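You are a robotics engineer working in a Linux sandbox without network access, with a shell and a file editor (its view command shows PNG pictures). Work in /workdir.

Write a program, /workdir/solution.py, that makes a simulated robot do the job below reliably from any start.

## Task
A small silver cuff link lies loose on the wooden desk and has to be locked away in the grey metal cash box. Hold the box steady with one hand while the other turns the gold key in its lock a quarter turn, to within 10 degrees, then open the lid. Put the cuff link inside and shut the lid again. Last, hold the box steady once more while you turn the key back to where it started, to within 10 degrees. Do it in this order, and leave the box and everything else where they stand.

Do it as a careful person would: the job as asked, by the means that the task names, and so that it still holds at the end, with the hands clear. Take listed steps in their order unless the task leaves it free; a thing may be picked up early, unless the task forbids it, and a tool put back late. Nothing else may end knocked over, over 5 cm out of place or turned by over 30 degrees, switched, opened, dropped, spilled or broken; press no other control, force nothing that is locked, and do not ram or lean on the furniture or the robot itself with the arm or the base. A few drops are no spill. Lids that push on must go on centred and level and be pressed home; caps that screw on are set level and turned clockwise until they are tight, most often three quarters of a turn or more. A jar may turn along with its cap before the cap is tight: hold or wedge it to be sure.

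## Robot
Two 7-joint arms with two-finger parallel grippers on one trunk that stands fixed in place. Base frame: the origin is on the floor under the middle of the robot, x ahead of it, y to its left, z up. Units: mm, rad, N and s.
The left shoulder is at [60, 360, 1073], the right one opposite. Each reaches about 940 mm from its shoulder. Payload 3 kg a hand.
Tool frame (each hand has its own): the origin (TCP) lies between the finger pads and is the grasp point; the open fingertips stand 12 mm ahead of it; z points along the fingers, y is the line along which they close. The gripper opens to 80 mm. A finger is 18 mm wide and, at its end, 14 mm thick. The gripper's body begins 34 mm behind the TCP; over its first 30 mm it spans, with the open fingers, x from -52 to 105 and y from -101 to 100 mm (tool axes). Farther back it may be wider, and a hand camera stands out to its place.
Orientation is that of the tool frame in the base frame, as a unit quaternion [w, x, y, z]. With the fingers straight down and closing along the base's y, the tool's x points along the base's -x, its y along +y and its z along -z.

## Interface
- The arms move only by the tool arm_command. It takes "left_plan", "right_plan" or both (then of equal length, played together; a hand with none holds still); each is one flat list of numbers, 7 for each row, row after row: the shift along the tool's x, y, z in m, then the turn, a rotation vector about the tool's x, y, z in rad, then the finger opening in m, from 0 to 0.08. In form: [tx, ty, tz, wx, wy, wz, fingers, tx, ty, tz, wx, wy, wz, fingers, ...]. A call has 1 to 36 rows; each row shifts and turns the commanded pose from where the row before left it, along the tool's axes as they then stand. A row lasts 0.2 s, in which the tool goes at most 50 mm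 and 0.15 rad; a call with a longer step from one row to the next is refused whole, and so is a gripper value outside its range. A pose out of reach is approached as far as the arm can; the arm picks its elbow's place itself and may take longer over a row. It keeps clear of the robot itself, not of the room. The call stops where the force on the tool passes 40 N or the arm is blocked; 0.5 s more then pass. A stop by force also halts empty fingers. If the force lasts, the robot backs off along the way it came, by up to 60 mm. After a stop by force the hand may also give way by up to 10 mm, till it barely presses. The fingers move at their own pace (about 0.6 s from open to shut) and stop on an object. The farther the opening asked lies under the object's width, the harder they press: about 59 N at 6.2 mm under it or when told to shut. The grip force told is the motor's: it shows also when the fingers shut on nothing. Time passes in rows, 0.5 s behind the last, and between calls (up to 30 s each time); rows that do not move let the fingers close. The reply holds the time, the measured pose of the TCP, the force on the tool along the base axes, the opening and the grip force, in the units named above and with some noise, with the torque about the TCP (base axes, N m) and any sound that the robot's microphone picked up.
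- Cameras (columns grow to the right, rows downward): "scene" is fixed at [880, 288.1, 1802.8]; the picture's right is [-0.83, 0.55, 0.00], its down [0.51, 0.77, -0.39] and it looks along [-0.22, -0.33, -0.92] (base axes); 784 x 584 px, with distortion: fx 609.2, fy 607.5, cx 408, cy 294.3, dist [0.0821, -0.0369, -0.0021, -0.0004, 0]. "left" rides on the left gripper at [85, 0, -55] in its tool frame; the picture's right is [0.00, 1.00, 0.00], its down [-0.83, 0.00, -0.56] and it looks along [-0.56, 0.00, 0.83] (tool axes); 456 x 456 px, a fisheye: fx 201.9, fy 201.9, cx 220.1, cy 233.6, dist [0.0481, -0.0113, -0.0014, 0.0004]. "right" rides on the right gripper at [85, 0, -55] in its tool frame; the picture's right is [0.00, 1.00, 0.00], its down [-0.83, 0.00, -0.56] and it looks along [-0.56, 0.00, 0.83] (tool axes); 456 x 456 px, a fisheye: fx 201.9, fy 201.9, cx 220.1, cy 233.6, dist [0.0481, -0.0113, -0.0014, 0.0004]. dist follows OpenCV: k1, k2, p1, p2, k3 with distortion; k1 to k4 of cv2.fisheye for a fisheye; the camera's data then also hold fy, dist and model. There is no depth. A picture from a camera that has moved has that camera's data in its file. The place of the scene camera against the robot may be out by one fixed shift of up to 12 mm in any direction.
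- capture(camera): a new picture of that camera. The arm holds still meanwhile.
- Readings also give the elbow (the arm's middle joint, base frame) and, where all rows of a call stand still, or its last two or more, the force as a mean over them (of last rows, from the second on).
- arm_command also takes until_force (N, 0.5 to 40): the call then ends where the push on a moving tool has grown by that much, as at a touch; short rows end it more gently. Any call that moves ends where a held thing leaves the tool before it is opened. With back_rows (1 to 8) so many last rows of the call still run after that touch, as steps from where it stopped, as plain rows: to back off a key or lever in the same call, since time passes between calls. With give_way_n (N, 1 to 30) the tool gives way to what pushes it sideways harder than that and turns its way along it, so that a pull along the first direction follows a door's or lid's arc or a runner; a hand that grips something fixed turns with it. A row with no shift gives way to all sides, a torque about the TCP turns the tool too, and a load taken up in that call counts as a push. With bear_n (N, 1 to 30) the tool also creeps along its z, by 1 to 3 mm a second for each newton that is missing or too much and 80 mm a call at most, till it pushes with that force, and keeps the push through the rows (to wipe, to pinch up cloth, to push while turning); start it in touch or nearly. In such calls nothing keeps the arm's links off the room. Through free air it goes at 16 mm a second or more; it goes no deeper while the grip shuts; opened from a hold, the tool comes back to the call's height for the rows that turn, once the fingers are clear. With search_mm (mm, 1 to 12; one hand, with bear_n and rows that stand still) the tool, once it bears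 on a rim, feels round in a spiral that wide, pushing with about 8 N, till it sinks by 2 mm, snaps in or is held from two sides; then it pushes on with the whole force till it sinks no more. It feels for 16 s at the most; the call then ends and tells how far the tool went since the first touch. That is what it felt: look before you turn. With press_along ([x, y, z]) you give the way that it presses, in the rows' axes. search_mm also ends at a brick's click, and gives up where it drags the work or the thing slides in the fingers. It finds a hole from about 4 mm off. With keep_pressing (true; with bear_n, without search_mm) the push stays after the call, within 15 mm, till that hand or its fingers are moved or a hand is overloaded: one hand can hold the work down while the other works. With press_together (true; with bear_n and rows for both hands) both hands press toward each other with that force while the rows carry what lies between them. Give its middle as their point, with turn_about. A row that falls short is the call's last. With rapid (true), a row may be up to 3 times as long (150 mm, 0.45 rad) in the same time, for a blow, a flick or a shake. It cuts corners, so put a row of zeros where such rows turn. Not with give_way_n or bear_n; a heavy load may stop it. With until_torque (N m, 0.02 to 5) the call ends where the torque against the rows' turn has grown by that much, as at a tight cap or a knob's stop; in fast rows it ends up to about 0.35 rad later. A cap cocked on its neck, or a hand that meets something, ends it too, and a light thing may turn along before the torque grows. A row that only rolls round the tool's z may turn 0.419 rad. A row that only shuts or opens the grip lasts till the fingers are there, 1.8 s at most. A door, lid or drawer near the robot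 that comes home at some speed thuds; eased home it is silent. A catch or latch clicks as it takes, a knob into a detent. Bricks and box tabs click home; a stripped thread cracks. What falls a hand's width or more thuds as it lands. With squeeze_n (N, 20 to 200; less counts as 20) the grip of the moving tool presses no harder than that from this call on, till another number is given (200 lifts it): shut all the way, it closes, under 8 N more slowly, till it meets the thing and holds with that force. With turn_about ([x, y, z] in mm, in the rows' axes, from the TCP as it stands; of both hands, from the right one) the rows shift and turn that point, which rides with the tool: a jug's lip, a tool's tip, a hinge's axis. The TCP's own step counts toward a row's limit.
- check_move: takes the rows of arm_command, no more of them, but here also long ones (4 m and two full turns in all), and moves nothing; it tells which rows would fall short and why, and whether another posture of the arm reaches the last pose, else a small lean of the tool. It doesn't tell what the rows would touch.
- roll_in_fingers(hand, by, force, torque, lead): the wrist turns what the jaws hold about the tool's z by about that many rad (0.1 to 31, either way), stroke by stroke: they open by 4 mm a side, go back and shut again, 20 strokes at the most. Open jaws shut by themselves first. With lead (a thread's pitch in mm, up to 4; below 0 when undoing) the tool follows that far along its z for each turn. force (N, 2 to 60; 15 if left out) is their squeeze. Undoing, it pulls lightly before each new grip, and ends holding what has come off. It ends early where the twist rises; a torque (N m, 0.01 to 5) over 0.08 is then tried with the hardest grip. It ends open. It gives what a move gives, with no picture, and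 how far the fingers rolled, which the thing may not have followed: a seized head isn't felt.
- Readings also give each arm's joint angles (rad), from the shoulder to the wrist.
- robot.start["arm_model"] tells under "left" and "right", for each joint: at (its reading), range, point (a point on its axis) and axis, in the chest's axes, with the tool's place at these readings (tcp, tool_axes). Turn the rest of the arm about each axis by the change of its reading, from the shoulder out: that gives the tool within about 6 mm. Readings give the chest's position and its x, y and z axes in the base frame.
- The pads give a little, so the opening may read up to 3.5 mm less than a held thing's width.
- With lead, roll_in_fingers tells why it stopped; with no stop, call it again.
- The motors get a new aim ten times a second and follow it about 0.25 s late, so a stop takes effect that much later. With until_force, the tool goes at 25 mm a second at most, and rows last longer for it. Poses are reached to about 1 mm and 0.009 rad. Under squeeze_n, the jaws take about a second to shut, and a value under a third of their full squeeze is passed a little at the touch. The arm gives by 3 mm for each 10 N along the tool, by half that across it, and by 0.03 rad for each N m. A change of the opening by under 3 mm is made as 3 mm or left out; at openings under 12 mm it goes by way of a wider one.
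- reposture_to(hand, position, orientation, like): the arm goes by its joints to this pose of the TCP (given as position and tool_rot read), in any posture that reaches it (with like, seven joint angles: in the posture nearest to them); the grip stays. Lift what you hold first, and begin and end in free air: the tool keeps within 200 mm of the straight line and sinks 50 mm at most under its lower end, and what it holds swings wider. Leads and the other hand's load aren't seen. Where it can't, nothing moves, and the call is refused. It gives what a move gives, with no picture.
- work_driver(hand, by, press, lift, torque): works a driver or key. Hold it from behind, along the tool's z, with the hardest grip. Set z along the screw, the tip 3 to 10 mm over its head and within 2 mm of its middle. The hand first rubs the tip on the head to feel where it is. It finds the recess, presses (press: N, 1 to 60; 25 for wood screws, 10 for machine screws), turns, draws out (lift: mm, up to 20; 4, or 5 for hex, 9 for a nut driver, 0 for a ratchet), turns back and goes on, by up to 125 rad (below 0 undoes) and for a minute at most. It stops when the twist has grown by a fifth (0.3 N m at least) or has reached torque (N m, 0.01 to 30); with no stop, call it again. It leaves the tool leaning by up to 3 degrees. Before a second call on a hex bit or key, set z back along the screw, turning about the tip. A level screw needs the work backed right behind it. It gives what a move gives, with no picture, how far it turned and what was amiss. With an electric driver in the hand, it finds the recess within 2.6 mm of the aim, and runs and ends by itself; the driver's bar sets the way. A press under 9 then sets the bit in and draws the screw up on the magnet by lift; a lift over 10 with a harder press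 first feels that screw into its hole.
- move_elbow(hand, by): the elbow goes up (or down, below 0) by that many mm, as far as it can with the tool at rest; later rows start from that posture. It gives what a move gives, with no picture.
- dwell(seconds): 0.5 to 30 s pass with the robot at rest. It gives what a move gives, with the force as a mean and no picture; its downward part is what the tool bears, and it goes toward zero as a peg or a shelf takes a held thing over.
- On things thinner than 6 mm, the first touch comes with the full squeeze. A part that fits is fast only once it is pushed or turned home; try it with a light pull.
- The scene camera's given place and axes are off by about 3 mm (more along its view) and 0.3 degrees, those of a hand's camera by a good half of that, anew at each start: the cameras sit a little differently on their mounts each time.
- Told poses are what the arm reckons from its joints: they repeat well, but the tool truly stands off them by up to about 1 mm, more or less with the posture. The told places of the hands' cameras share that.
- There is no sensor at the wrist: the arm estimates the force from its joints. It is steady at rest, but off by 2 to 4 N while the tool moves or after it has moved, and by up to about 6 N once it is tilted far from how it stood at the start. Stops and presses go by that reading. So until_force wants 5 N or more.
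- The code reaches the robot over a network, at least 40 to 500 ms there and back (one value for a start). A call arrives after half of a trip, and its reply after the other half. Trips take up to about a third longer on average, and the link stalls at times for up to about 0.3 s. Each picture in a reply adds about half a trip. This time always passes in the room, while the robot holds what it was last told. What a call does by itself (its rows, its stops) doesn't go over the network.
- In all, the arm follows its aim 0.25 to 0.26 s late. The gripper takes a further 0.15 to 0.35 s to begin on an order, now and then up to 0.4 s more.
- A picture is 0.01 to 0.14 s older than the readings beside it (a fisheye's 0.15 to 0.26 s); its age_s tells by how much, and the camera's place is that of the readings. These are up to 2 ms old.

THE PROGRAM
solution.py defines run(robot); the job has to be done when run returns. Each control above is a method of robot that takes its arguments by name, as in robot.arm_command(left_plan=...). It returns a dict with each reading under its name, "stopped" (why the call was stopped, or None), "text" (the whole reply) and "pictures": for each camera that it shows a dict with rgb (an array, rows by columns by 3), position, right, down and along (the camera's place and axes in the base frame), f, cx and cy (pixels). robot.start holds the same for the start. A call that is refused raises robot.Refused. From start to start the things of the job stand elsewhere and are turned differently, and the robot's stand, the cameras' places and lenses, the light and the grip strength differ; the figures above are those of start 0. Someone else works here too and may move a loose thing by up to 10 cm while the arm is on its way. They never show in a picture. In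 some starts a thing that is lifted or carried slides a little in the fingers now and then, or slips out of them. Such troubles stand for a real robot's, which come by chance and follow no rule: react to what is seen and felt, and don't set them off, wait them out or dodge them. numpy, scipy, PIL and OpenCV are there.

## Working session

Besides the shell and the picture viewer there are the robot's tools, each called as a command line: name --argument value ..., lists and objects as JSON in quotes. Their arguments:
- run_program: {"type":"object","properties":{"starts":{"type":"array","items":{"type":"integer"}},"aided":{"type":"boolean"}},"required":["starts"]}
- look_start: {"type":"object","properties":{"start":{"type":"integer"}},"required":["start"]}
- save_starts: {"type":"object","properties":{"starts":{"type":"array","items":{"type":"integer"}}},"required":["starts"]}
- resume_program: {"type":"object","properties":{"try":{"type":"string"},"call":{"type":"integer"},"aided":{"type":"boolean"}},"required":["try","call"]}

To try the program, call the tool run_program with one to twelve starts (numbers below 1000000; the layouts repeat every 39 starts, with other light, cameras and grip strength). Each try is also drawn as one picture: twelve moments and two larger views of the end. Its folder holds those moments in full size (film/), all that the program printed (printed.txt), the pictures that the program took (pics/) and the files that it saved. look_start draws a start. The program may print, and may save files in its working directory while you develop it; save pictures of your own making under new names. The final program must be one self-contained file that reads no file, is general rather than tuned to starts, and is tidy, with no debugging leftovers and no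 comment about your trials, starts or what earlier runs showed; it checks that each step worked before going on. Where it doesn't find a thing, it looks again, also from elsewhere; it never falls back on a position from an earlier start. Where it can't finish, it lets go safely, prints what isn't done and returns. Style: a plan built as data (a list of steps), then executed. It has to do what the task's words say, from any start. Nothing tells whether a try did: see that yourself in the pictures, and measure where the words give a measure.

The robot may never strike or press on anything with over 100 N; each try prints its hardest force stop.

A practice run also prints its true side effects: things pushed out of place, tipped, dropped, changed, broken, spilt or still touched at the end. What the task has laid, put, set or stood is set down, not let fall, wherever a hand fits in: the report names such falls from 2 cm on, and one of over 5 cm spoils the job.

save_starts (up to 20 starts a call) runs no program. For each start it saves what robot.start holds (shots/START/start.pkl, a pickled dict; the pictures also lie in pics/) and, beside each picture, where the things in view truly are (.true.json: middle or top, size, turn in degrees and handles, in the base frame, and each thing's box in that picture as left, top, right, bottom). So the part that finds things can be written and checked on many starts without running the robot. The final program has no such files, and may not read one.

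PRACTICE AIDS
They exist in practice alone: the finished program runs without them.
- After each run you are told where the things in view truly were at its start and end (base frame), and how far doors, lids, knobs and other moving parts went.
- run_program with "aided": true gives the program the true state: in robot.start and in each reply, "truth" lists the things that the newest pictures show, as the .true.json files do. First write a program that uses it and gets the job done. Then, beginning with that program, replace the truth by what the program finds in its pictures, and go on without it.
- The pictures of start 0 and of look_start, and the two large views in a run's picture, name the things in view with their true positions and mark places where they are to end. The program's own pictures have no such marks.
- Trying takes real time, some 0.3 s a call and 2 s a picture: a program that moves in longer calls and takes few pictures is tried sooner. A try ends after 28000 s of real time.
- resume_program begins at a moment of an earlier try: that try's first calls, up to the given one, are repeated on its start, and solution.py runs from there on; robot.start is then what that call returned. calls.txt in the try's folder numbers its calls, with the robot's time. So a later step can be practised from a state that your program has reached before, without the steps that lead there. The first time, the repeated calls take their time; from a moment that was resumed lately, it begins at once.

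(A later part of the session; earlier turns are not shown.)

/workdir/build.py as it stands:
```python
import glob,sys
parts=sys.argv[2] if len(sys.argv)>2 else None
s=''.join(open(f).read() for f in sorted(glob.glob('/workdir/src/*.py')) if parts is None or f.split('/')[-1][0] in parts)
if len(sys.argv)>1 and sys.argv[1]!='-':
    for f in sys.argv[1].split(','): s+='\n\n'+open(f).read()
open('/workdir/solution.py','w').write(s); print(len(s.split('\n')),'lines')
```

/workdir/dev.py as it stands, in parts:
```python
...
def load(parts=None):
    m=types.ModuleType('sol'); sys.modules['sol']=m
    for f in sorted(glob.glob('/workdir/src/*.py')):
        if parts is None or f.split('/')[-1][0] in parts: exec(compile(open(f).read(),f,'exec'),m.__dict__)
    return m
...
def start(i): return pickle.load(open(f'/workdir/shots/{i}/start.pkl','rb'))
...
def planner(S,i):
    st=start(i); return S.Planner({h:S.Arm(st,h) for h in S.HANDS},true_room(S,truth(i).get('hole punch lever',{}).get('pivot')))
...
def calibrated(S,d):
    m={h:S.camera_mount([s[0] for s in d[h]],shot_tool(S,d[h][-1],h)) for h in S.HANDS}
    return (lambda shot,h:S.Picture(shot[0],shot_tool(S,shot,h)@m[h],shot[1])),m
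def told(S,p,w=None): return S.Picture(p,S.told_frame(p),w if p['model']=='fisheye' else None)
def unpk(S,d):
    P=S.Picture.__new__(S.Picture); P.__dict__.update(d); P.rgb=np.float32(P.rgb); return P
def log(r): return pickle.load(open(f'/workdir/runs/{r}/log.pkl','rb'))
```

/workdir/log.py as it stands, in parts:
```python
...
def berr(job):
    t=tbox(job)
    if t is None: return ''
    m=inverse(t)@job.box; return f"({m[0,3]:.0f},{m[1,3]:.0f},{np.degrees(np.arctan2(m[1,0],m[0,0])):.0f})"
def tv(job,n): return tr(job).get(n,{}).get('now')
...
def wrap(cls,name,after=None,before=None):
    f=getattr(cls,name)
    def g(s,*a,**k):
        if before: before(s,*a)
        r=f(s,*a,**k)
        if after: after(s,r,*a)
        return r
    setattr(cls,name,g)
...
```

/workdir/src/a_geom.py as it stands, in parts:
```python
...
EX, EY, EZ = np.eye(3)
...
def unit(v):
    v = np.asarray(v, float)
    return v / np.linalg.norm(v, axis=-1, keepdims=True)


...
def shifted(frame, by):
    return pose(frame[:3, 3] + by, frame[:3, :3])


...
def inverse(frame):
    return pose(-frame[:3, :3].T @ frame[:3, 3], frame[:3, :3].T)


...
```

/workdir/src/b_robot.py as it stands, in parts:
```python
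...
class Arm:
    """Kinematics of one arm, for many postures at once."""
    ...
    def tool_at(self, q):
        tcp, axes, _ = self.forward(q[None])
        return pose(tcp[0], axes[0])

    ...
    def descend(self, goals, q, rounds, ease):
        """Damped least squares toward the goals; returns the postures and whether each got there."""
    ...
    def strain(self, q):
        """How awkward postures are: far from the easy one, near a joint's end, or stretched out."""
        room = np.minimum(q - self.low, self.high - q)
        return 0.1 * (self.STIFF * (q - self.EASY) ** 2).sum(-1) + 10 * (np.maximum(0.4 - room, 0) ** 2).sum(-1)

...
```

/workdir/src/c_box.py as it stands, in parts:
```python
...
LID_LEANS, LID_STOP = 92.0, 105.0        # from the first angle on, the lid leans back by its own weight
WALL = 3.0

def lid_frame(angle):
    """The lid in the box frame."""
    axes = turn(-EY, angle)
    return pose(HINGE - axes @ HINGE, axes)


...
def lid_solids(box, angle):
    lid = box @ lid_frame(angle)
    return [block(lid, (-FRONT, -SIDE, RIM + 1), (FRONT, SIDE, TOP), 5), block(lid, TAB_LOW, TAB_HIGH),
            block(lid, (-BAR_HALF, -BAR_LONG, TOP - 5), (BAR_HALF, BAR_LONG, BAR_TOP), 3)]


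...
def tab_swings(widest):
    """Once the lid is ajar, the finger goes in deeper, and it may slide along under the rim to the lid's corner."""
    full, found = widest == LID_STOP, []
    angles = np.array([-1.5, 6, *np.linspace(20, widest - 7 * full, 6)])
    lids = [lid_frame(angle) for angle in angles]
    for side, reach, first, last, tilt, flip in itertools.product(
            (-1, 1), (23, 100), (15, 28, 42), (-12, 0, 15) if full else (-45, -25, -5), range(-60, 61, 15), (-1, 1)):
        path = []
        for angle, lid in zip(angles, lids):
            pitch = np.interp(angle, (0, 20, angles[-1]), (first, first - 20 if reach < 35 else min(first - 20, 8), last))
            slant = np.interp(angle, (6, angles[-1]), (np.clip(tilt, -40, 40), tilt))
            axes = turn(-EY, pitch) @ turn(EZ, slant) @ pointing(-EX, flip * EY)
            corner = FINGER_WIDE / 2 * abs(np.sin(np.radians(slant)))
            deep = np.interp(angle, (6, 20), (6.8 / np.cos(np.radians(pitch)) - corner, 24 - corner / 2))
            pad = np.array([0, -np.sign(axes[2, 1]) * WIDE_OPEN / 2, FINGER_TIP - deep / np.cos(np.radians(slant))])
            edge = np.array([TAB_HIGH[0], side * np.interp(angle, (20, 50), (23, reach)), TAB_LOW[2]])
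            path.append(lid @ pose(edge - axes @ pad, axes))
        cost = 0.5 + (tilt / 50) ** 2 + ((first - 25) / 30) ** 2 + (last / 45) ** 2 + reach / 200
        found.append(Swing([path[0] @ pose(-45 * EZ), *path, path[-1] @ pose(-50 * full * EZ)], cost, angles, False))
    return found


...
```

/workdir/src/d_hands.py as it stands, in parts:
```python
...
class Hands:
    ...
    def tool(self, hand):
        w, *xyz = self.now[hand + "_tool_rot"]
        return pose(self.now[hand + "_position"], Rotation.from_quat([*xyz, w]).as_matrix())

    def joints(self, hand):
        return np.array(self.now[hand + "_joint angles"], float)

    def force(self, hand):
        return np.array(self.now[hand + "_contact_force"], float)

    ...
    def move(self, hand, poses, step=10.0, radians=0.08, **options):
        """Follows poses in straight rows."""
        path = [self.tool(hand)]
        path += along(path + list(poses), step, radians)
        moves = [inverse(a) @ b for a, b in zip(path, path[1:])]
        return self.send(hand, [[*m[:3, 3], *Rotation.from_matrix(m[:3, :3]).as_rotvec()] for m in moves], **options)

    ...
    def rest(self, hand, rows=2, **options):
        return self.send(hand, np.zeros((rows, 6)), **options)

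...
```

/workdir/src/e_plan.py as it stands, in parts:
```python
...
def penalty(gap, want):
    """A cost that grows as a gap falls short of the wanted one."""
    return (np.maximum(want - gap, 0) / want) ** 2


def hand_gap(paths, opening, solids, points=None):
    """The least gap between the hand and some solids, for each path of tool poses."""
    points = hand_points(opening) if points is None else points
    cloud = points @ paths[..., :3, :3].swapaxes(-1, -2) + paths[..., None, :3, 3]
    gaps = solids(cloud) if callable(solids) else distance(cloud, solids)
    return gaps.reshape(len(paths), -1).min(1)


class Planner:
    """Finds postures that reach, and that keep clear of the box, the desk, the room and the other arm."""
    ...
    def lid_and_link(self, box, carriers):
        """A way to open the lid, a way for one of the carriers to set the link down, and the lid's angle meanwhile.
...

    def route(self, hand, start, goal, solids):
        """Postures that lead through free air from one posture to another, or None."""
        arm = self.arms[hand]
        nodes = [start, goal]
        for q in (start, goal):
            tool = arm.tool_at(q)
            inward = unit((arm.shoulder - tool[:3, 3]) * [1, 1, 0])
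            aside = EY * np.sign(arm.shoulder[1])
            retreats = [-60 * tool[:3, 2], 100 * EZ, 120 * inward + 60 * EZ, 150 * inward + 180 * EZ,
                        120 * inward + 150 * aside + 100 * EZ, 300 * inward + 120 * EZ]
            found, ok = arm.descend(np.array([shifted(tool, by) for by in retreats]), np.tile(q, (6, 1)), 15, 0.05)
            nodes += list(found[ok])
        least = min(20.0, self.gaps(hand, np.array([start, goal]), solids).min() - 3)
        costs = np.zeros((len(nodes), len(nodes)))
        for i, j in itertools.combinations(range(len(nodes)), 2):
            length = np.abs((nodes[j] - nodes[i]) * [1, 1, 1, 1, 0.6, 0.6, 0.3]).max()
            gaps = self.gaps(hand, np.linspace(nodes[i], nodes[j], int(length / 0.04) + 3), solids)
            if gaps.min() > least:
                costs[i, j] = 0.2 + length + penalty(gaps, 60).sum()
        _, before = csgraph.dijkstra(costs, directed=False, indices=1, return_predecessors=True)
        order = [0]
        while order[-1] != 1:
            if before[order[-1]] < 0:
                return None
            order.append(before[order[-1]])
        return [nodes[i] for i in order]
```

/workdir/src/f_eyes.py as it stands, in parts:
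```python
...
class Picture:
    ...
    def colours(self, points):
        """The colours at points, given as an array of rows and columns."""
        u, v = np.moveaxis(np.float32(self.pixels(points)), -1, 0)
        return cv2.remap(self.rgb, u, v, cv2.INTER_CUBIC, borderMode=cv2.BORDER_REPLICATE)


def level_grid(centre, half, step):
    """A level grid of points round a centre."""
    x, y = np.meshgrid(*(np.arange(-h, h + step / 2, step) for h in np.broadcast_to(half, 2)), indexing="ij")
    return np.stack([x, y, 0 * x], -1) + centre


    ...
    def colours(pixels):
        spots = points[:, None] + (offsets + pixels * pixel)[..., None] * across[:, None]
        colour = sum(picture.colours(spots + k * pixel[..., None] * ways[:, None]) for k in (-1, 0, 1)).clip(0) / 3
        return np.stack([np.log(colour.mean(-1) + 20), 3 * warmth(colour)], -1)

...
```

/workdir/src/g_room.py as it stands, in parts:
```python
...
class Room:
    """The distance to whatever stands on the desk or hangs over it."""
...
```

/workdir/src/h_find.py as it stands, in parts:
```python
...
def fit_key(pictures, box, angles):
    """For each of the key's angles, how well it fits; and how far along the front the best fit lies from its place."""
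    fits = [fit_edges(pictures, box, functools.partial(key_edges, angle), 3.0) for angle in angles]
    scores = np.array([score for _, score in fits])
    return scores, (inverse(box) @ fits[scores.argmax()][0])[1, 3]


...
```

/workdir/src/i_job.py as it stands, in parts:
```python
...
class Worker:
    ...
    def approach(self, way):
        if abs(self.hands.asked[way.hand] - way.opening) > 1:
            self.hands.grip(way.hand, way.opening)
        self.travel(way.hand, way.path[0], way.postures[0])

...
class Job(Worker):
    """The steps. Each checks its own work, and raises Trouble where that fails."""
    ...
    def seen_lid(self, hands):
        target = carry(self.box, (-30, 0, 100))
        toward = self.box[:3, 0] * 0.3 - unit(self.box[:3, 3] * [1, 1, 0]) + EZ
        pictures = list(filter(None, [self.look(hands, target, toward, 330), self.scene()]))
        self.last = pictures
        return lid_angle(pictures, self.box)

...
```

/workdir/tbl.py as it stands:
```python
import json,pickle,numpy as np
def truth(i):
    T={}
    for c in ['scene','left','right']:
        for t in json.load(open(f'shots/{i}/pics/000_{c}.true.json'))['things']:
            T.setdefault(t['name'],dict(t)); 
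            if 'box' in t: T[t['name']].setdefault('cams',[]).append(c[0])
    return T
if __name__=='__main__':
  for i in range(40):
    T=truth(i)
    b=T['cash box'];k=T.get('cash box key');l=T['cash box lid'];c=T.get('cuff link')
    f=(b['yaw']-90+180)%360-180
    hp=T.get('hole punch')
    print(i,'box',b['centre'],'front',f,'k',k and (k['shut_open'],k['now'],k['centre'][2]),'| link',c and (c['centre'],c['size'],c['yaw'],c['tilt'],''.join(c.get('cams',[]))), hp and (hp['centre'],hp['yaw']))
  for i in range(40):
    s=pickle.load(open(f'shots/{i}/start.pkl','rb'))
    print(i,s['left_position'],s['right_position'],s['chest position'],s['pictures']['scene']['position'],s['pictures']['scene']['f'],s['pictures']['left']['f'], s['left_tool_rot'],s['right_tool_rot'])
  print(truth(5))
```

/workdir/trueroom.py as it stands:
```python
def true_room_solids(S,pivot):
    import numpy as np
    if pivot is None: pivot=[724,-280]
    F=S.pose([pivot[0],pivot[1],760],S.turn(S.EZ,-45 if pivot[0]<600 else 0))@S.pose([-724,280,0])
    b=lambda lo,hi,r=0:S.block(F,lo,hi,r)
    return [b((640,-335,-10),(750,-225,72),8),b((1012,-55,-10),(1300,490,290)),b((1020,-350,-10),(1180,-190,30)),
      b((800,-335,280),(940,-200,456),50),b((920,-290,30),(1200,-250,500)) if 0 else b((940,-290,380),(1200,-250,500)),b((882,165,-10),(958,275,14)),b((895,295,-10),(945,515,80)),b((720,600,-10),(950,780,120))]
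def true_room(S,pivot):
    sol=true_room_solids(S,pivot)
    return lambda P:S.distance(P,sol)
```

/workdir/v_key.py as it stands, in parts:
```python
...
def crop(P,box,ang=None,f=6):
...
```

View /workdir/v/a.png

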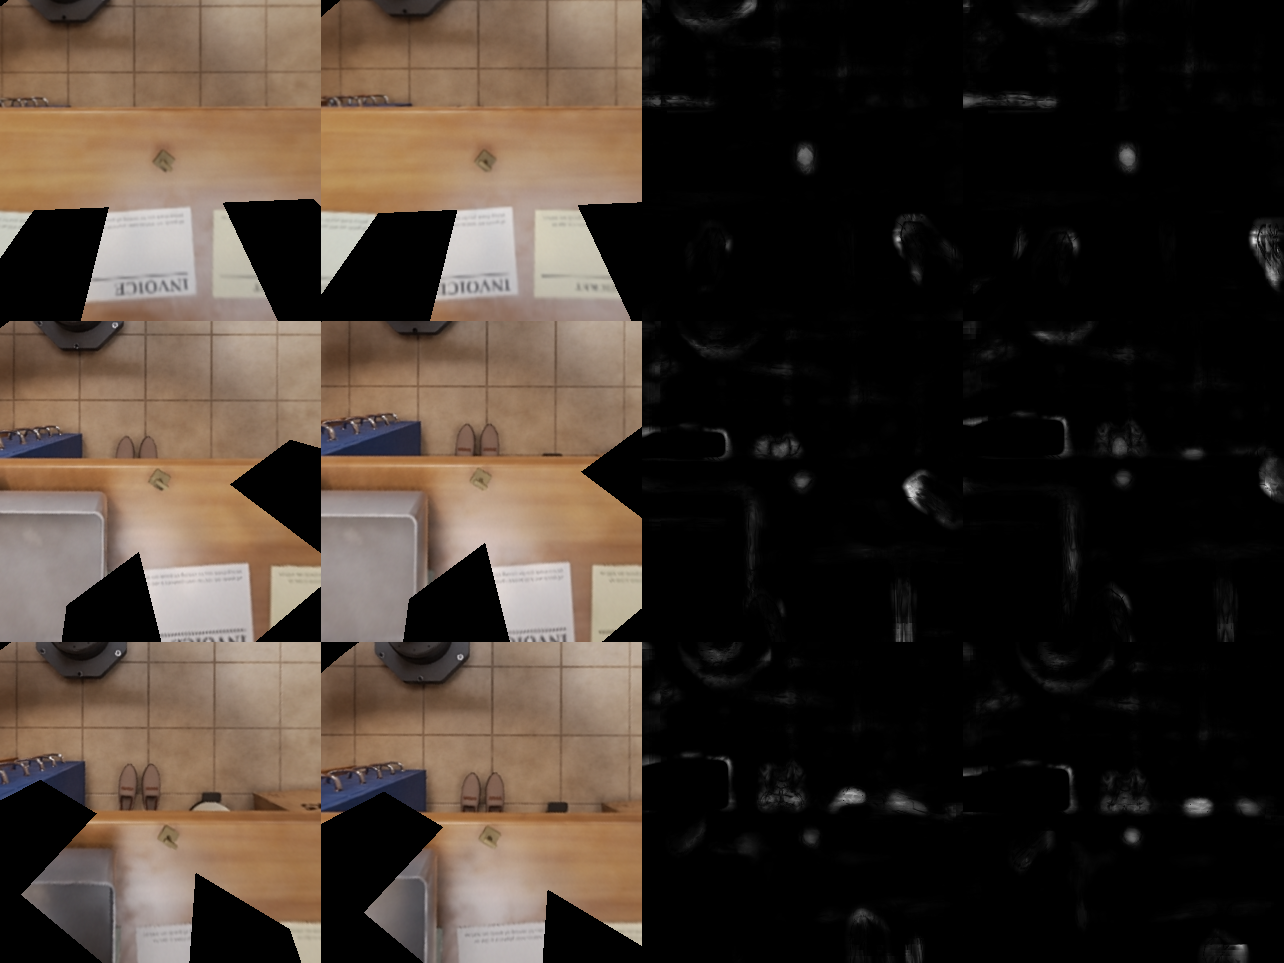

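View /workdir/runs/024_start4/film.png

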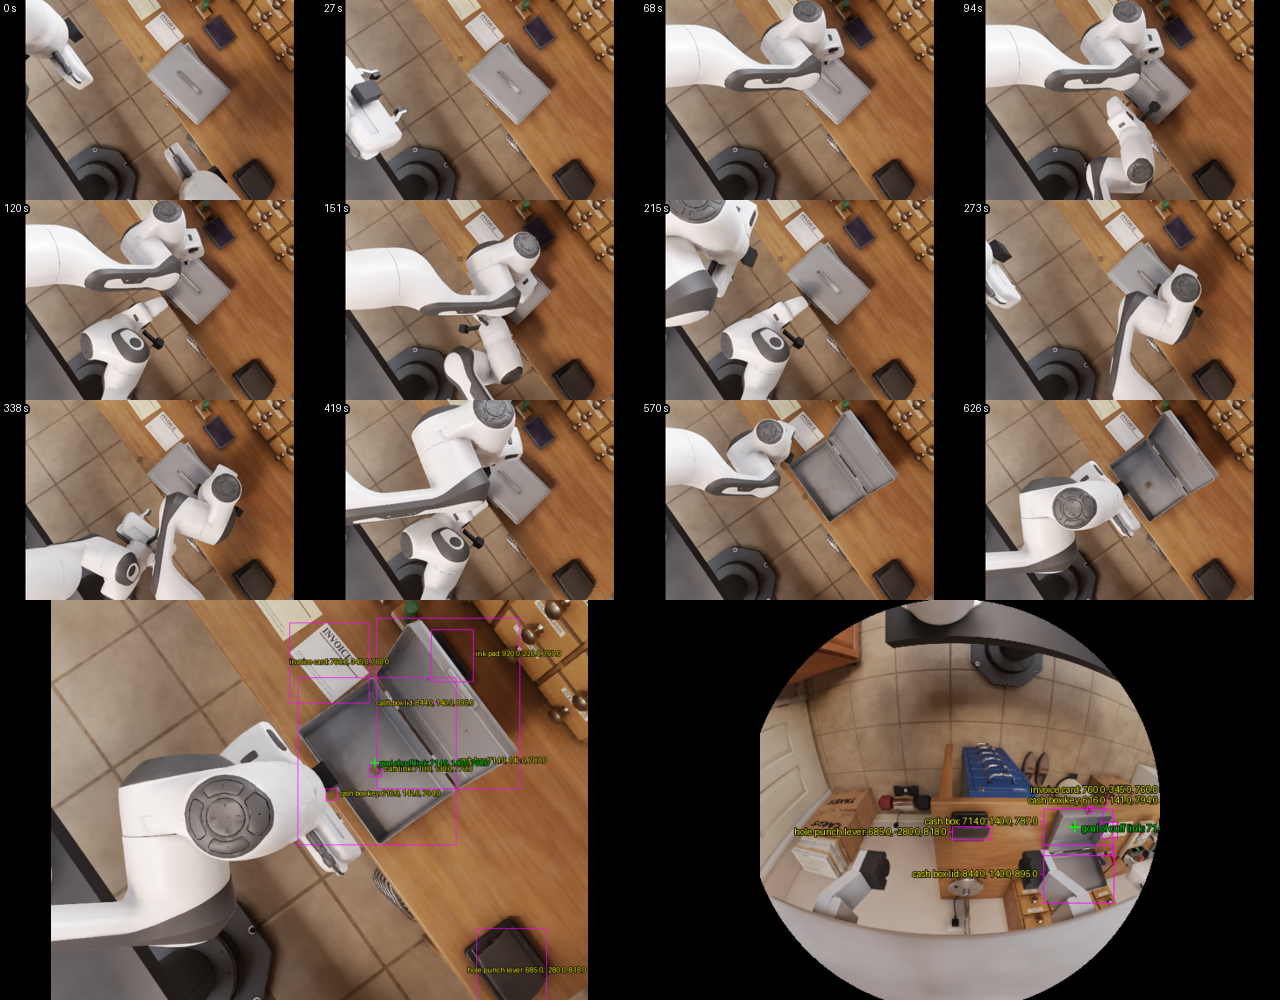

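```bash
cd /workdir; cat > t_tmp.py <<'E'
from dev import *
S=load(); L=log('024_start4'); st=start(4); box=L['job']['box']
P=S.Planner({h:S.Arm(st,h) for h in S.HANDS},S.Room(L['points']))
w,p,a=P.lid_and_link(box,['left','right']); print(w.hand,w.cost,a)
for ang,t,q in zip([0,*w.detail.angles,105],w.path,w.postures):
    T=S.inverse(box@S.lid_frame(ang))@t
    print(round(ang),T[:3,3].round(),T[:3,1].round(2),T[:3,2].round(2),q.round(2),S.hand_gap(t[None,None],80,S.lid_solids(box,105)).round())
E
python3 t_tmp.py; python3 -c "
import cv2,numpy as np
a=[cv2.imread('/workdir/runs/024_start4/film/'+n) for n in ('10_570s.png','11_626s.png')]; cv2.imwrite('/workdir/v/a.png',np.hstack(a))"
```

```text
left 1.4607514573859843 105.0
0 [116. -23. 109.] [-0.45  0.    0.89] [-0.89  0.   -0.45] [ 0.49  0.36  0.03  2.32 -2.23  0.78  1.16] [189.]
-2 [ 75. -23.  93.] [-0.47  0.    0.88] [-0.88  0.   -0.47] [ 0.45  0.47  0.01  2.19 -2.28  0.75  1.17] [145.]
6 [ 79. -23.  95.] [-0.37  0.    0.93] [-0.93  0.   -0.37] [ 0.44  0.42  0.01  2.2  -2.24  0.69  1.1 ] [148.]
20 [ 73. -23.  94.] [-0.14  0.    0.99] [-0.99  0.   -0.14] [ 0.41  0.38 -0.    2.14 -2.19  0.62  1.01] [133.]
36 [ 75. -63.  95.] [-0.07  0.    1.  ] [-1.    0.   -0.07] [ 0.31  0.33 -0.07  2.08 -1.91  0.31  0.63] [105.]
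51 [  78. -100.   96.] [-0.  0.  1.] [-1.  0.  0.] [ 0.21  0.32 -0.08  2.08 -1.09  0.18 -0.24] [68.]
67 [  81. -100.   97.] [0.07 0.   1.  ] [-1.    0.    0.07] [ 0.05  0.4   0.13  1.9  -0.48  0.43 -0.86] [31.]
82 [  84. -100.   97.] [0.14 0.   0.99] [-0.99  0.    0.14] [ 0.04  0.58  0.15  1.54 -0.24  0.79 -1.11] [16.]
98 [  87. -100.   98.] [0.21 0.   0.98] [-0.98  0.    0.21] [ 0.08  0.92  0.11  0.91 -0.12  1.25 -1.24] [12.]
105 [ 138. -100.   60.] [0.33 0.   0.95] [-0.95  0.    0.33] [ 0.11  0.89  0.07  0.83 -0.08  1.35 -1.25] [45.]
```

```bash
cd /workdir; cat > embed.py <<'E'
import sys,pickle,base64,zlib,numpy as np
L=pickle.load(open(f'/workdir/runs/{sys.argv[1]}/log.pkl','rb'))
p=L['points']; p=np.int16(p[(p[:,2]>780)&(p[:,0]<1350)&(p[:,2]<1500)].round())
j={k:(v.tolist() if isinstance(v,np.ndarray) else {a:b.tolist() for a,b in v.items()} if isinstance(v,dict) else float(v)) for k,v in L['job'].items()}
open('emb.py','w').write(f'''import base64,zlib
def restore(robot):
    job=Job(robot); j={j!r}
    job.box=np.array(j['box']); job.mounts={{k:np.array(v) for k,v in j['mounts'].items()}}; job.scene_shift=np.array(j['scene_shift']); job.key=j['key']; job.lid=j['lid']
    job.planner.room=Room(np.frombuffer(zlib.decompress(base64.b64decode("{base64.b64encode(zlib.compress(p.tobytes())).decode()}")),np.int16).reshape(-1,3).astype(float))
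    return job
''')
E
python3 embed.py 024_start4
cat > p_r.py <<'E'
def run(robot):
    job=restore(robot); H=job.hands
    w,job.place,job.lid=job.planner.lid_and_link(job.box,['left','right'])
    def st(s,r=None,*a): s=job; robot.capture(camera='scene'); print(berr(job),tv(job,'cash box lid'),H.force('left').round(),H.joints('left').round(1),H.tool('left')[:3,3].round(),r)
    wrap(Hands,'reposture',st)
    job.approach(w._replace(path=w.path[::-1],postures=w.postures[::-1]))
    for p in w.path[-2:3:-1]:
        st(0,H.move('left',[p],6)); print((inverse(p)@H.tool('left'))[:3,3].round())
E
python3 build.py log.py,emb.py,p_r.py
```

```text
1508 lines
```

resume_program --try "024_start4" --call 394 --aided true

```text
start 4: the program ran to its end; ended at 610 s after 19 calls; force stops 0; side effects: none; picture: runs/025_start4/film.png
truly, at the start (base frame, mm): cash box middle [707.0, 129.0, 787.0], turned -81.0 degrees; cash box key middle [611.0, 114.0, 793.0], turned to 0.0 degrees (shut 0.0, open 90.0); cash box lid middle [705.0, 129.0, 837.0], turned to -0.0 degrees (shut 0.0, open 105.0); cuff link middle [625.0, 313.0, 768.0], turned -122.0 degrees; hole punch lever middle [685.0, -280.0, 818.0], turned to -0.0 degrees (shut 0.0, open 16.0); hole punch middle [695.0, -280.0, 779.0], turned -90.0 degrees
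truly, at the end (base frame, mm): cash box middle [714.0, 140.0, 787.0], turned -90.0 degrees; cash box key middle [616.0, 141.0, 794.0], turned to 90.0 degrees (shut 0.0, open 90.0); cash box lid middle [844.0, 140.0, 895.0], turned to 105.0 degrees (shut 0.0, open 105.0); cuff link middle [710.0, 130.0, 773.0], turned -74.0 degrees; gift receipt card middle [761.0, 200.0, 760.0], turned -93.0 degrees; invoice card middle [760.0, 345.0, 760.0], turned -86.0 degrees; ink pad middle [920.0, 220.0, 767.0], turned -90.0 degrees; donated stamp middle [920.0, 320.0, 800.0], turned -90.0 degrees; paid stamp middle [920.0, 405.0, 800.0], turned -90.0 degrees; sale ticket card middle [760.0, 490.0, 760.0], turned -91.0 degrees; thread spool middle [1080.0, 118.0, 986.0], turned -98.0 degrees; sold stamp middle [920.0, 490.0, 800.0], turned -90.0 degrees; old cards drawer middle [1112.0, 153.0, 896.0], slid to 0.0 (shut 0.0, open 150.0); thread drawer middle [1112.0, 153.0, 991.0], slid to 0.0 (shut 0.0, open 150.0); hole punch lever middle [685.0, -280.0, 818.0], turned to -0.0 degrees (shut 0.0, open 16.0); pins drawer middle [1112.0, 288.0, 896.0], slid to 0.0 (shut 0.0, open 150.0)
truly, parts that move: cash box key turns from 0 (shut) to 90 (open) degrees: 0 at the start, 0 to 90 on the way, 90 at the end; cash box lid turns from 0 (shut) to 105 (open) degrees: -0 at the start, -0 to 105 on the way, 105 at the end; hole punch lever turns from 0 (shut) to 16 (open) degrees: -0 at the start, -0 to -0 on the way, -0 at the end; top drawer slides from 0 (shut) to 315 (open) mm: 0 at the start, 0 to 0 on the way, 0 at the end; buttons drawer slides from 0 (shut) to 150 (open) mm: 0 at the start, 0 to 0 on the way, 0 at the end; thread drawer slides from 0 (shut) to 150 (open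) mm: 0 at the start, 0 to 0 on the way, 0 at the end; pins drawer slides from 0 (shut) to 150 (open) mm: 0 at the start, 0 to 0 on the way, 0 at the end; old cards drawer slides from 0 (shut) to 150 (open) mm: 0 at the start, 0 to 0 on the way, 0 at the end
lT105 c1.5 place l0.0 | (4,10,9) 105.0 [ 1. -2.  0.] [ 0.5  0.6 -0.1  1.6  0.1  0.9  0.2] [709. 131. 912.] None
(4,10,9) 105.0 [-1. -0.  2.] [ 0.3  0.4 -0.1  1.5  0.   1.2 -0.5] [ 724.  195. 1062.] None
(4,10,9) 105.0 [ 1. -1.  0.] [ 0.2  0.2 -0.   1.4 -0.   1.4 -1.3] [ 696.  273. 1211.] None
(4,10,9) 105.0 [-0. -0.  3.] [ 0.1  0.9  0.1  0.8 -0.1  1.3 -1.3] [ 844.  253. 1031.] None
(4,10,9) 105.0 [ 0. -1.  3.] [ 0.1  0.9  0.1  0.9 -0.1  1.3 -1.3] [848. 253. 980.] None
[-0.  0.  1.]
(4,10,9) 105.0 [-0. -2.  1.] [ 0.1  0.6  0.   1.5 -0.1  0.8 -1.2] [800. 246. 990.] None
[ 0. -1.  0.]
(4,10,9) 105.0 [ 0. -1.  0.] [ 0.2  0.4 -0.1  1.9 -0.3  0.4 -0.9] [754. 238. 986.] None
[-1. -0. -1.]
(4,10,9) 105.0 [ 1. -1.  3.] [ 0.6  0.4 -0.5  2.1 -0.8  0.1 -0.4] [712. 232. 969.] None
[0. 1. 1.]
(4,10,9) 105.0 [ 0.  2. -0.] [ 1.4  0.9 -1.3  2.1 -1.1 -0.4  0.4] [679. 190. 943.] None
[ 1.  0. -1.]
```

```bash
cd /workdir; awk '$2>424 && $2<466' runs/024_start4/calls.txt | tr '\n' ';'
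cat > p_r.py <<'E'
def run(robot):
    job=restore(robot); H=job.hands; job.lid=0
    w,job.place,a=job.planner.lid_and_link(job.box,['left','right'])
    def st(s,r=None,*a): s=job; robot.capture(camera='scene'); H.rest('right',1); print(berr(job),tv(job,'cash box lid'),H.force('left').round(),H.joints('left').round(1),H.tool('left')[:3,3].round(),r)
    job.approach(w); st(0)
    for p in w.path[1:]:
        st(0,H.move('left',[p],6))
    job.lid=a; wrap(Hands,'reposture',st); job.seen_lid(['left'])
E
python3 build.py log.py,emb.py,p_r.py
```

```text
283 425.8 s reposture_to;284 428.4 s reposture_to;285 431.4 s reposture_to;286 433.1 s reposture_to;287 434.8 s reposture_to;288 435.8 s reposture_to;289 437.8 s arm_command;290 439.0 s arm_command;291 446.8 s arm_command;292 448.9 s arm_command;293 450.1 s arm_command;294 453.3 s arm_command;295 455.6 s reposture_to;296 457.7 s reposture_to;297 459.9 s reposture_to;298 460.6 s arm_command;299 460.7 s capture;300 460.8 s capture;301 463.6 s arm_command;302 465.5 s reposture_to;1508 lines
```

resume_program --try "024_start4" --call 284 --aided true

```text
start 4: the program ran to its end; ended at 479 s after 46 calls; force stops 0; side effects: none; picture: runs/026_start4/film.png
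truly, at the start (base frame, mm): cash box middle [707.0, 129.0, 787.0], turned -81.0 degrees; cash box key middle [611.0, 114.0, 793.0], turned to 0.0 degrees (shut 0.0, open 90.0); cash box lid middle [705.0, 129.0, 837.0], turned to -0.0 degrees (shut 0.0, open 105.0); cuff link middle [625.0, 313.0, 768.0], turned -122.0 degrees; hole punch lever middle [685.0, -280.0, 818.0], turned to -0.0 degrees (shut 0.0, open 16.0); hole punch middle [695.0, -280.0, 779.0], turned -90.0 degrees
truly, at the end (base frame, mm): cash box middle [713.0, 139.0, 787.0], turned -89.0 degrees; cash box key middle [615.0, 137.0, 794.0], turned to 90.0 degrees (shut 0.0, open 90.0); cash box lid middle [843.0, 141.0, 895.0], turned to 105.0 degrees (shut 0.0, open 105.0); cuff link middle [625.0, 313.0, 768.0], turned -122.0 degrees; invoice card middle [760.0, 345.0, 760.0], turned -86.0 degrees; hole punch lever middle [685.0, -280.0, 818.0], turned to -0.0 degrees (shut 0.0, open 16.0); ink pad middle [920.0, 220.0, 767.0], turned -90.0 degrees
truly, parts that move: cash box key turns from 0 (shut) to 90 (open) degrees: 0 at the start, 0 to 90 on the way, 90 at the end; cash box lid turns from 0 (shut) to 105 (open) degrees: -0 at the start, -0 to 105 on the way, 105 at the end; hole punch lever turns from 0 (shut) to 16 (open) degrees: -0 at the start, -0 to -0 on the way, -0 at the end; top drawer slides from 0 (shut) to 315 (open) mm: 0 at the start, 0 to 0 on the way, 0 at the end; buttons drawer slides from 0 (shut) to 150 (open) mm: 0 at the start, 0 to 0 on the way, 0 at the end; thread drawer slides from 0 (shut) to 150 (open) mm: 0 at the start, 0 to 0 on the way, 0 at the end; pins drawer slides from 0 (shut) to 150 (open) mm: 0 at the start, 0 to 0 on the way, 0 at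 the end; old cards drawer slides from 0 (shut) to 150 (open) mm: 0 at the start, 0 to 0 on the way, 0 at the end
lT105 c1.5 place l0.0 | (-1,-0,-0) -0.0 [0. 2. 1.] [ 0.5  0.4  0.   2.3 -2.2  0.8  1.2] [591. 135. 869.] None
(-1,-0,-0) -0.0 [-1. -0. -0.] [ 0.4  0.5  0.   2.2 -2.3  0.8  1.2] [630. 141. 849.] None
(1,-1,1) 5.5 [-2.  1. -1.] [ 0.4  0.4  0.   2.2 -2.2  0.7  1.1] [633. 142. 872.] None
(4,0,1) 20.0 [-1. -1. -2.] [ 0.4  0.4  0.   2.1 -2.2  0.6  1. ] [658. 145. 907.] None
(4,6,6) 34.3 [-0. -2. -1.] [ 0.3  0.3 -0.1  2.1 -1.9  0.3  0.7] [679. 190. 943.] None
(4,9,8) 47.9 [-0. -0. -0.] [ 0.1  0.3 -0.   2.1 -1.1  0.2 -0.2] [710. 232. 969.] None
(4,9,8) 63.2 [0. 2. 2.] [-0.1  0.4  0.3  1.9 -0.6  0.5 -0.8] [753. 238. 986.] None
(4,9,8) 105.0 [-0. -1. -0.] [-0.1  0.6  0.4  1.5 -0.4  0.8 -1. ] [801. 246. 990.] None
(4,9,8) 105.0 [ 0. -0.  0.] [-0.   0.9  0.3  0.9 -0.3  1.3 -1.2] [848. 254. 980.] None
(4,9,8) 105.0 [ 1. -0.  0.] [-0.   0.9  0.4  0.8 -0.3  1.4 -1.2] [ 844.  253. 1031.] None
(4,9,8) 105.0 [ 0. -3.  1.] [-0.3  0.3  0.3  1.5 -0.1  1.3 -1.4] [ 724.  418. 1131.] None
(4,9,8) 105.0 [-0.  0.  3.] [-0.   0.2  0.2  1.9 -0.1  1.  -0.4] [ 680.  258. 1086.] None
(4,9,8) 105.0 [ 1. -0.  0.] [ 0.1 -0.   0.3  2.2 -0.2  0.7  0.5] [ 584.  135. 1043.] None
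lid 102.0/105.0 |
```

```bash
cd /workdir
python3 - <<'E'
s=open('src/c_box.py').read()
s=s.replace('''    """Once the lid is ajar, the finger goes in deeper, and it may slide along under the rim to the lid's corner."""''','''    """Once the lid is ajar, the finger dips in under its rim, and it may then slide along to the lid's corner."""''')
s=s.replace("np.array([-1.5, 6, *np.linspace(20, widest - 7 * full, 6)])","np.array([-1.5, 6, 14, 22, *np.linspace(33, widest - 7 * full, 5)])")
s=s.replace("pitch = np.interp(angle, (0, 20, angles[-1]), (first, first - 20 if reach < 35 else min(first - 20, 8), last))","pitch = np.interp(angle, (6, 14, 22, 33, angles[-1]), (first, 32, 32, 8, last))")
s=s.replace("deep = np.interp(angle, (6, 20),","deep = np.interp(angle, (14, 22),").replace("np.interp(angle, (20, 50), (23, reach))","np.interp(angle, (33, 55), (23, reach))")
s=s.replace("cost = 0.5 + (tilt / 50) ** 2 + ((first","cost = 1.2 + (tilt / 50) ** 2 + ((first")
s=s.replace("WALL = 3.0","WALL = 4.5")
open('src/c_box.py','w').write(s)
s=open('src/b_robot.py').read()
s=s.replace('''        """How awkward postures are: far from the easy one, near a joint's end, or stretched out."""
        room = np.minimum(q - self.low, self.high - q)
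''','''        """How awkward postures are: far from the easy one, near a joint's end, or with elbow or wrist straight."""
        room = np.minimum(q - self.low, self.high - q)
        room[..., 5] = np.minimum(room[..., 5], np.abs(q[..., 5]))
''')
open('src/b_robot.py','w').write(s)
s=open('src/e_plan.py').read()
s=s[:s.index('    def route(')]+'''    def stopovers(self, hand, ends):
        """Postures from which to come at the ends of a route: backed off, raised, drawn in, and with the hand turned."""
        arm, random, found = self.arms[hand], np.random.default_rng(0), []
        for q, other in (ends, ends[::-1]):
            tool = arm.tool_at(q)
            ways = np.array([-tool[:3, 2], EZ, unit((arm.shoulder - tool[:3, 3]) * [1, 1, 0]), EY * np.sign(arm.shoulder[1])])
            shifts = np.vstack([60 * ways, 150 * ways, random.uniform(-0.3, 1, (32, 4)) @ ways * random.uniform(60, 240, (32, 1))])
            near, ok = arm.descend(np.array([shifted(tool, by) for by in shifts]), np.tile(q, (len(shifts), 1)), 15, 0.05)
            turned = near[ok][8:] + random.uniform(0, 1, (max(ok.sum() - 8, 0), 1)) * (other - q) * [0, 0, 0, 0, 1, 1, 1]
            found += [*near[ok], *turned.clip(arm.low + 0.1, arm.high - 0.1)]
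        return np.array(found).reshape(-1, 7)

    def route(self, hand, start, goal, solids):
        """Postures that lead through free air from one posture to another, or None."""
        ends = np.array([start, goal])
        least = min(20.0, self.gaps(hand, ends, solids).min() - 3)
        nodes = np.vstack([ends, self.stopovers(hand, ends)])
        gaps = self.gaps(hand, nodes, solids)
        nodes, crowded = nodes[gaps > least], penalty(gaps[gaps > least], 60)
        lengths = np.abs((nodes[:, None] - nodes) * [1, 1, 1, 1, 0.6, 0.6, 0.3]).max(2)
        costs, checked = 0.3 + lengths + np.add.outer(crowded, crowded), set()
        for _ in range(600):
            _, before = csgraph.dijkstra(costs, indices=1, return_predecessors=True)
            if before[0] < 0:
                break
            order = [0]
            while order[-1] != 1:
                order.append(before[order[-1]])
            legs = [(i, j) for i, j in zip(order, order[1:]) if (i, j) not in checked]
            if not legs:
                return list(nodes[order])
            for i, j in legs:
                gaps = self.gaps(hand, np.linspace(nodes[i], nodes[j], int(lengths[i, j] / 0.04) + 3), solids)
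                cost = 0.3 + lengths[i, j] + max(penalty(gaps, 60).sum() / 3, crowded[i] + crowded[j])
                costs[i, j] = costs[j, i] = cost if gaps.min() > least else np.inf
                checked |= {(i, j), (j, i)}
        return None
'''
open('src/e_plan.py','w').write(s)
E
cat > t_feat.py <<'E'
from dev import *
import cv2
S=load()
def feats(P,c,search):
    g=S.level_grid(np.array([c[0],c[1],765.]),45,1.); L=np.log(P.colours(g).clip(0)+15); r=np.linalg.norm(g-g[45,45],axis=-1)
    mid=cv2.GaussianBlur(L,(0,0),4); f=(mid[...,1]-mid[...,0]*1.5)-1e3*(r>search); at=np.unravel_index(f.argmax(),f.shape); r=np.linalg.norm(g-g[at],axis=-1)
    m=L[r<7].mean(0); gr=np.median(L[(r>17)&(r<28)],0); d=m-gr
    return f'{-d[0]:.2f},{d[1]-d[0]:.2f},{d[1]-(d[0]+d[2])/2:.2f}'
print('scene',*[feats(told(S,start(i)['pictures']['scene']),truth(i)['cuff link']['centre'],14) for i in range(39)],sep='  ')
for r in sorted(glob.glob('runs/023*')):
    d=pickle.load(open(r+'/shots.pkl','rb')); pic,_=calibrated(S,d); c=d['truth']['cuff link']['centre']
    print(r,*[feats(P,c,3) for P in [pic(sh,h) for n,h,sh in d['looks'] if n=='link']+[pic(d[h][0],h) for h in S.HANDS]])
for r in ('024_start0','024_start4'):
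    L=log(r); c=L['links'][0]['true']['centre']; print(r,*[feats(unpk(S,p),c,3) for p in L['desk'][0][:2]],'|',*[feats(unpk(S,p),c,3) for e in L['links'] for p in e['pics']])
E
python3 t_feat.py
```

```text
scene  0.31,0.07,-0.01  0.40,0.09,0.01  0.26,0.09,0.01  0.49,0.07,0.04  0.29,0.10,0.02  0.42,0.17,0.05  0.47,0.07,0.02  0.38,0.19,0.04  0.29,0.12,0.02  0.53,0.14,0.03  0.01,0.00,0.03  0.47,0.10,0.04  0.38,0.09,0.07  0.48,0.09,0.01  0.30,0.04,0.01  0.22,0.06,-0.00  0.40,0.11,0.04  0.51,0.01,0.03  0.39,0.09,0.05  0.36,0.14,0.03  0.37,0.11,0.02  0.35,0.09,0.00  0.47,0.12,0.03  0.48,0.14,0.06  0.52,0.11,0.01  0.34,0.08,0.02  0.54,0.06,0.04  0.41,0.05,0.03  0.28,0.06,-0.02  0.33,0.11,0.02  0.28,0.10,0.03  0.34,0.10,0.01  0.37,0.17,0.03  0.20,0.07,0.00  0.52,0.14,0.04  0.37,0.03,-0.00  0.53,0.09,0.02  0.36,0.08,0.02  0.38,0.12,0.02
runs/023_start1 0.47,0.11,0.03 0.41,0.02,0.03 0.25,0.01,0.00
runs/023_start18 0.34,0.13,0.04 0.36,0.09,0.04 0.44,0.09,0.03
runs/023_start25 0.41,0.05,0.03 0.47,-0.07,0.05 0.25,0.02,0.01
runs/023_start7 0.46,0.19,0.05 0.48,0.16,0.05 0.43,0.07,0.04
024_start0 0.47,-0.06,0.03 0.33,0.01,0.03 | 0.32,0.03,0.04 0.35,0.03,0.04
024_start4 0.40,-0.03,0.06 0.33,0.03,0.02 | 0.27,0.06,0.04 0.24,0.04,0.05 0.29,0.03,0.08 0.28,0.01,0.07 0.29,0.01,0.06 0.32,0.02,0.05 0.35,0.03,0.04 0.33,0.05,0.03 0.31,0.06,0.03 0.35,0.08,0.02
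```

```bash
cd /workdir; cat > t_keyv.py <<'E'
from dev import *
import cv2
from v_key import crop
S=load(); ims=[]; E=[]
show=sys.argv[1]=='v'
for r in sys.argv[2:]:
  o=[]
  for e in log(r)['keys']:
    pics=[unpk(S,p) for p in e['pics']]
    if not pics or e['key'] is None or e['box'][:3,0]@e['tbox'][:3,0]<0: continue
    A=np.arange(-4,95,2.); sc,aside=S.fit_key(pics,e['box'],A); a=A[sc.argmax()]; E.append(np.clip(a,0,90)-e['key'])
    o.append(f"{a:.0f}/{e['key']:.0f}({sc.max():.2f})")
    if show and len(pics)==2 and abs(E[-1])>float(3) and len(ims)<18: ims+=[cv2.putText(crop(P,e['box'],e['key']),o[-1],(5,15),0,.5,(255,255,255)) for P in pics]
  print(r,*o)
E=np.abs(E); print(len(E),'mean',E.mean().round(1),'>5:',(E>5).sum(),'>10:',(E>10).sum(),'max',E.max())
if show:
  while len(ims)%6: ims.append(0*ims[0])
  cv2.imwrite('v/a.png',np.vstack([np.hstack(ims[k:k+6]) for k in range(0,len(ims),6)])[...,::-1])
E
python3 t_keyv.py v 024_start0 024_start4
```

```text
024_start0 2/0(0.51) 24/22(0.53) 24/30(0.52) 24/36(0.53) 40/43(0.46) 50/53(0.51) 64/63(0.45) 84/84(0.50) 88/90(0.48) 0/0(0.53)
024_start4 0/0(0.52) 30/30(0.58) 56/59(0.54) 74/75(0.49) 90/90(0.54)
15 mean 2.3 >5: 2 >10: 1 max 11.5
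```

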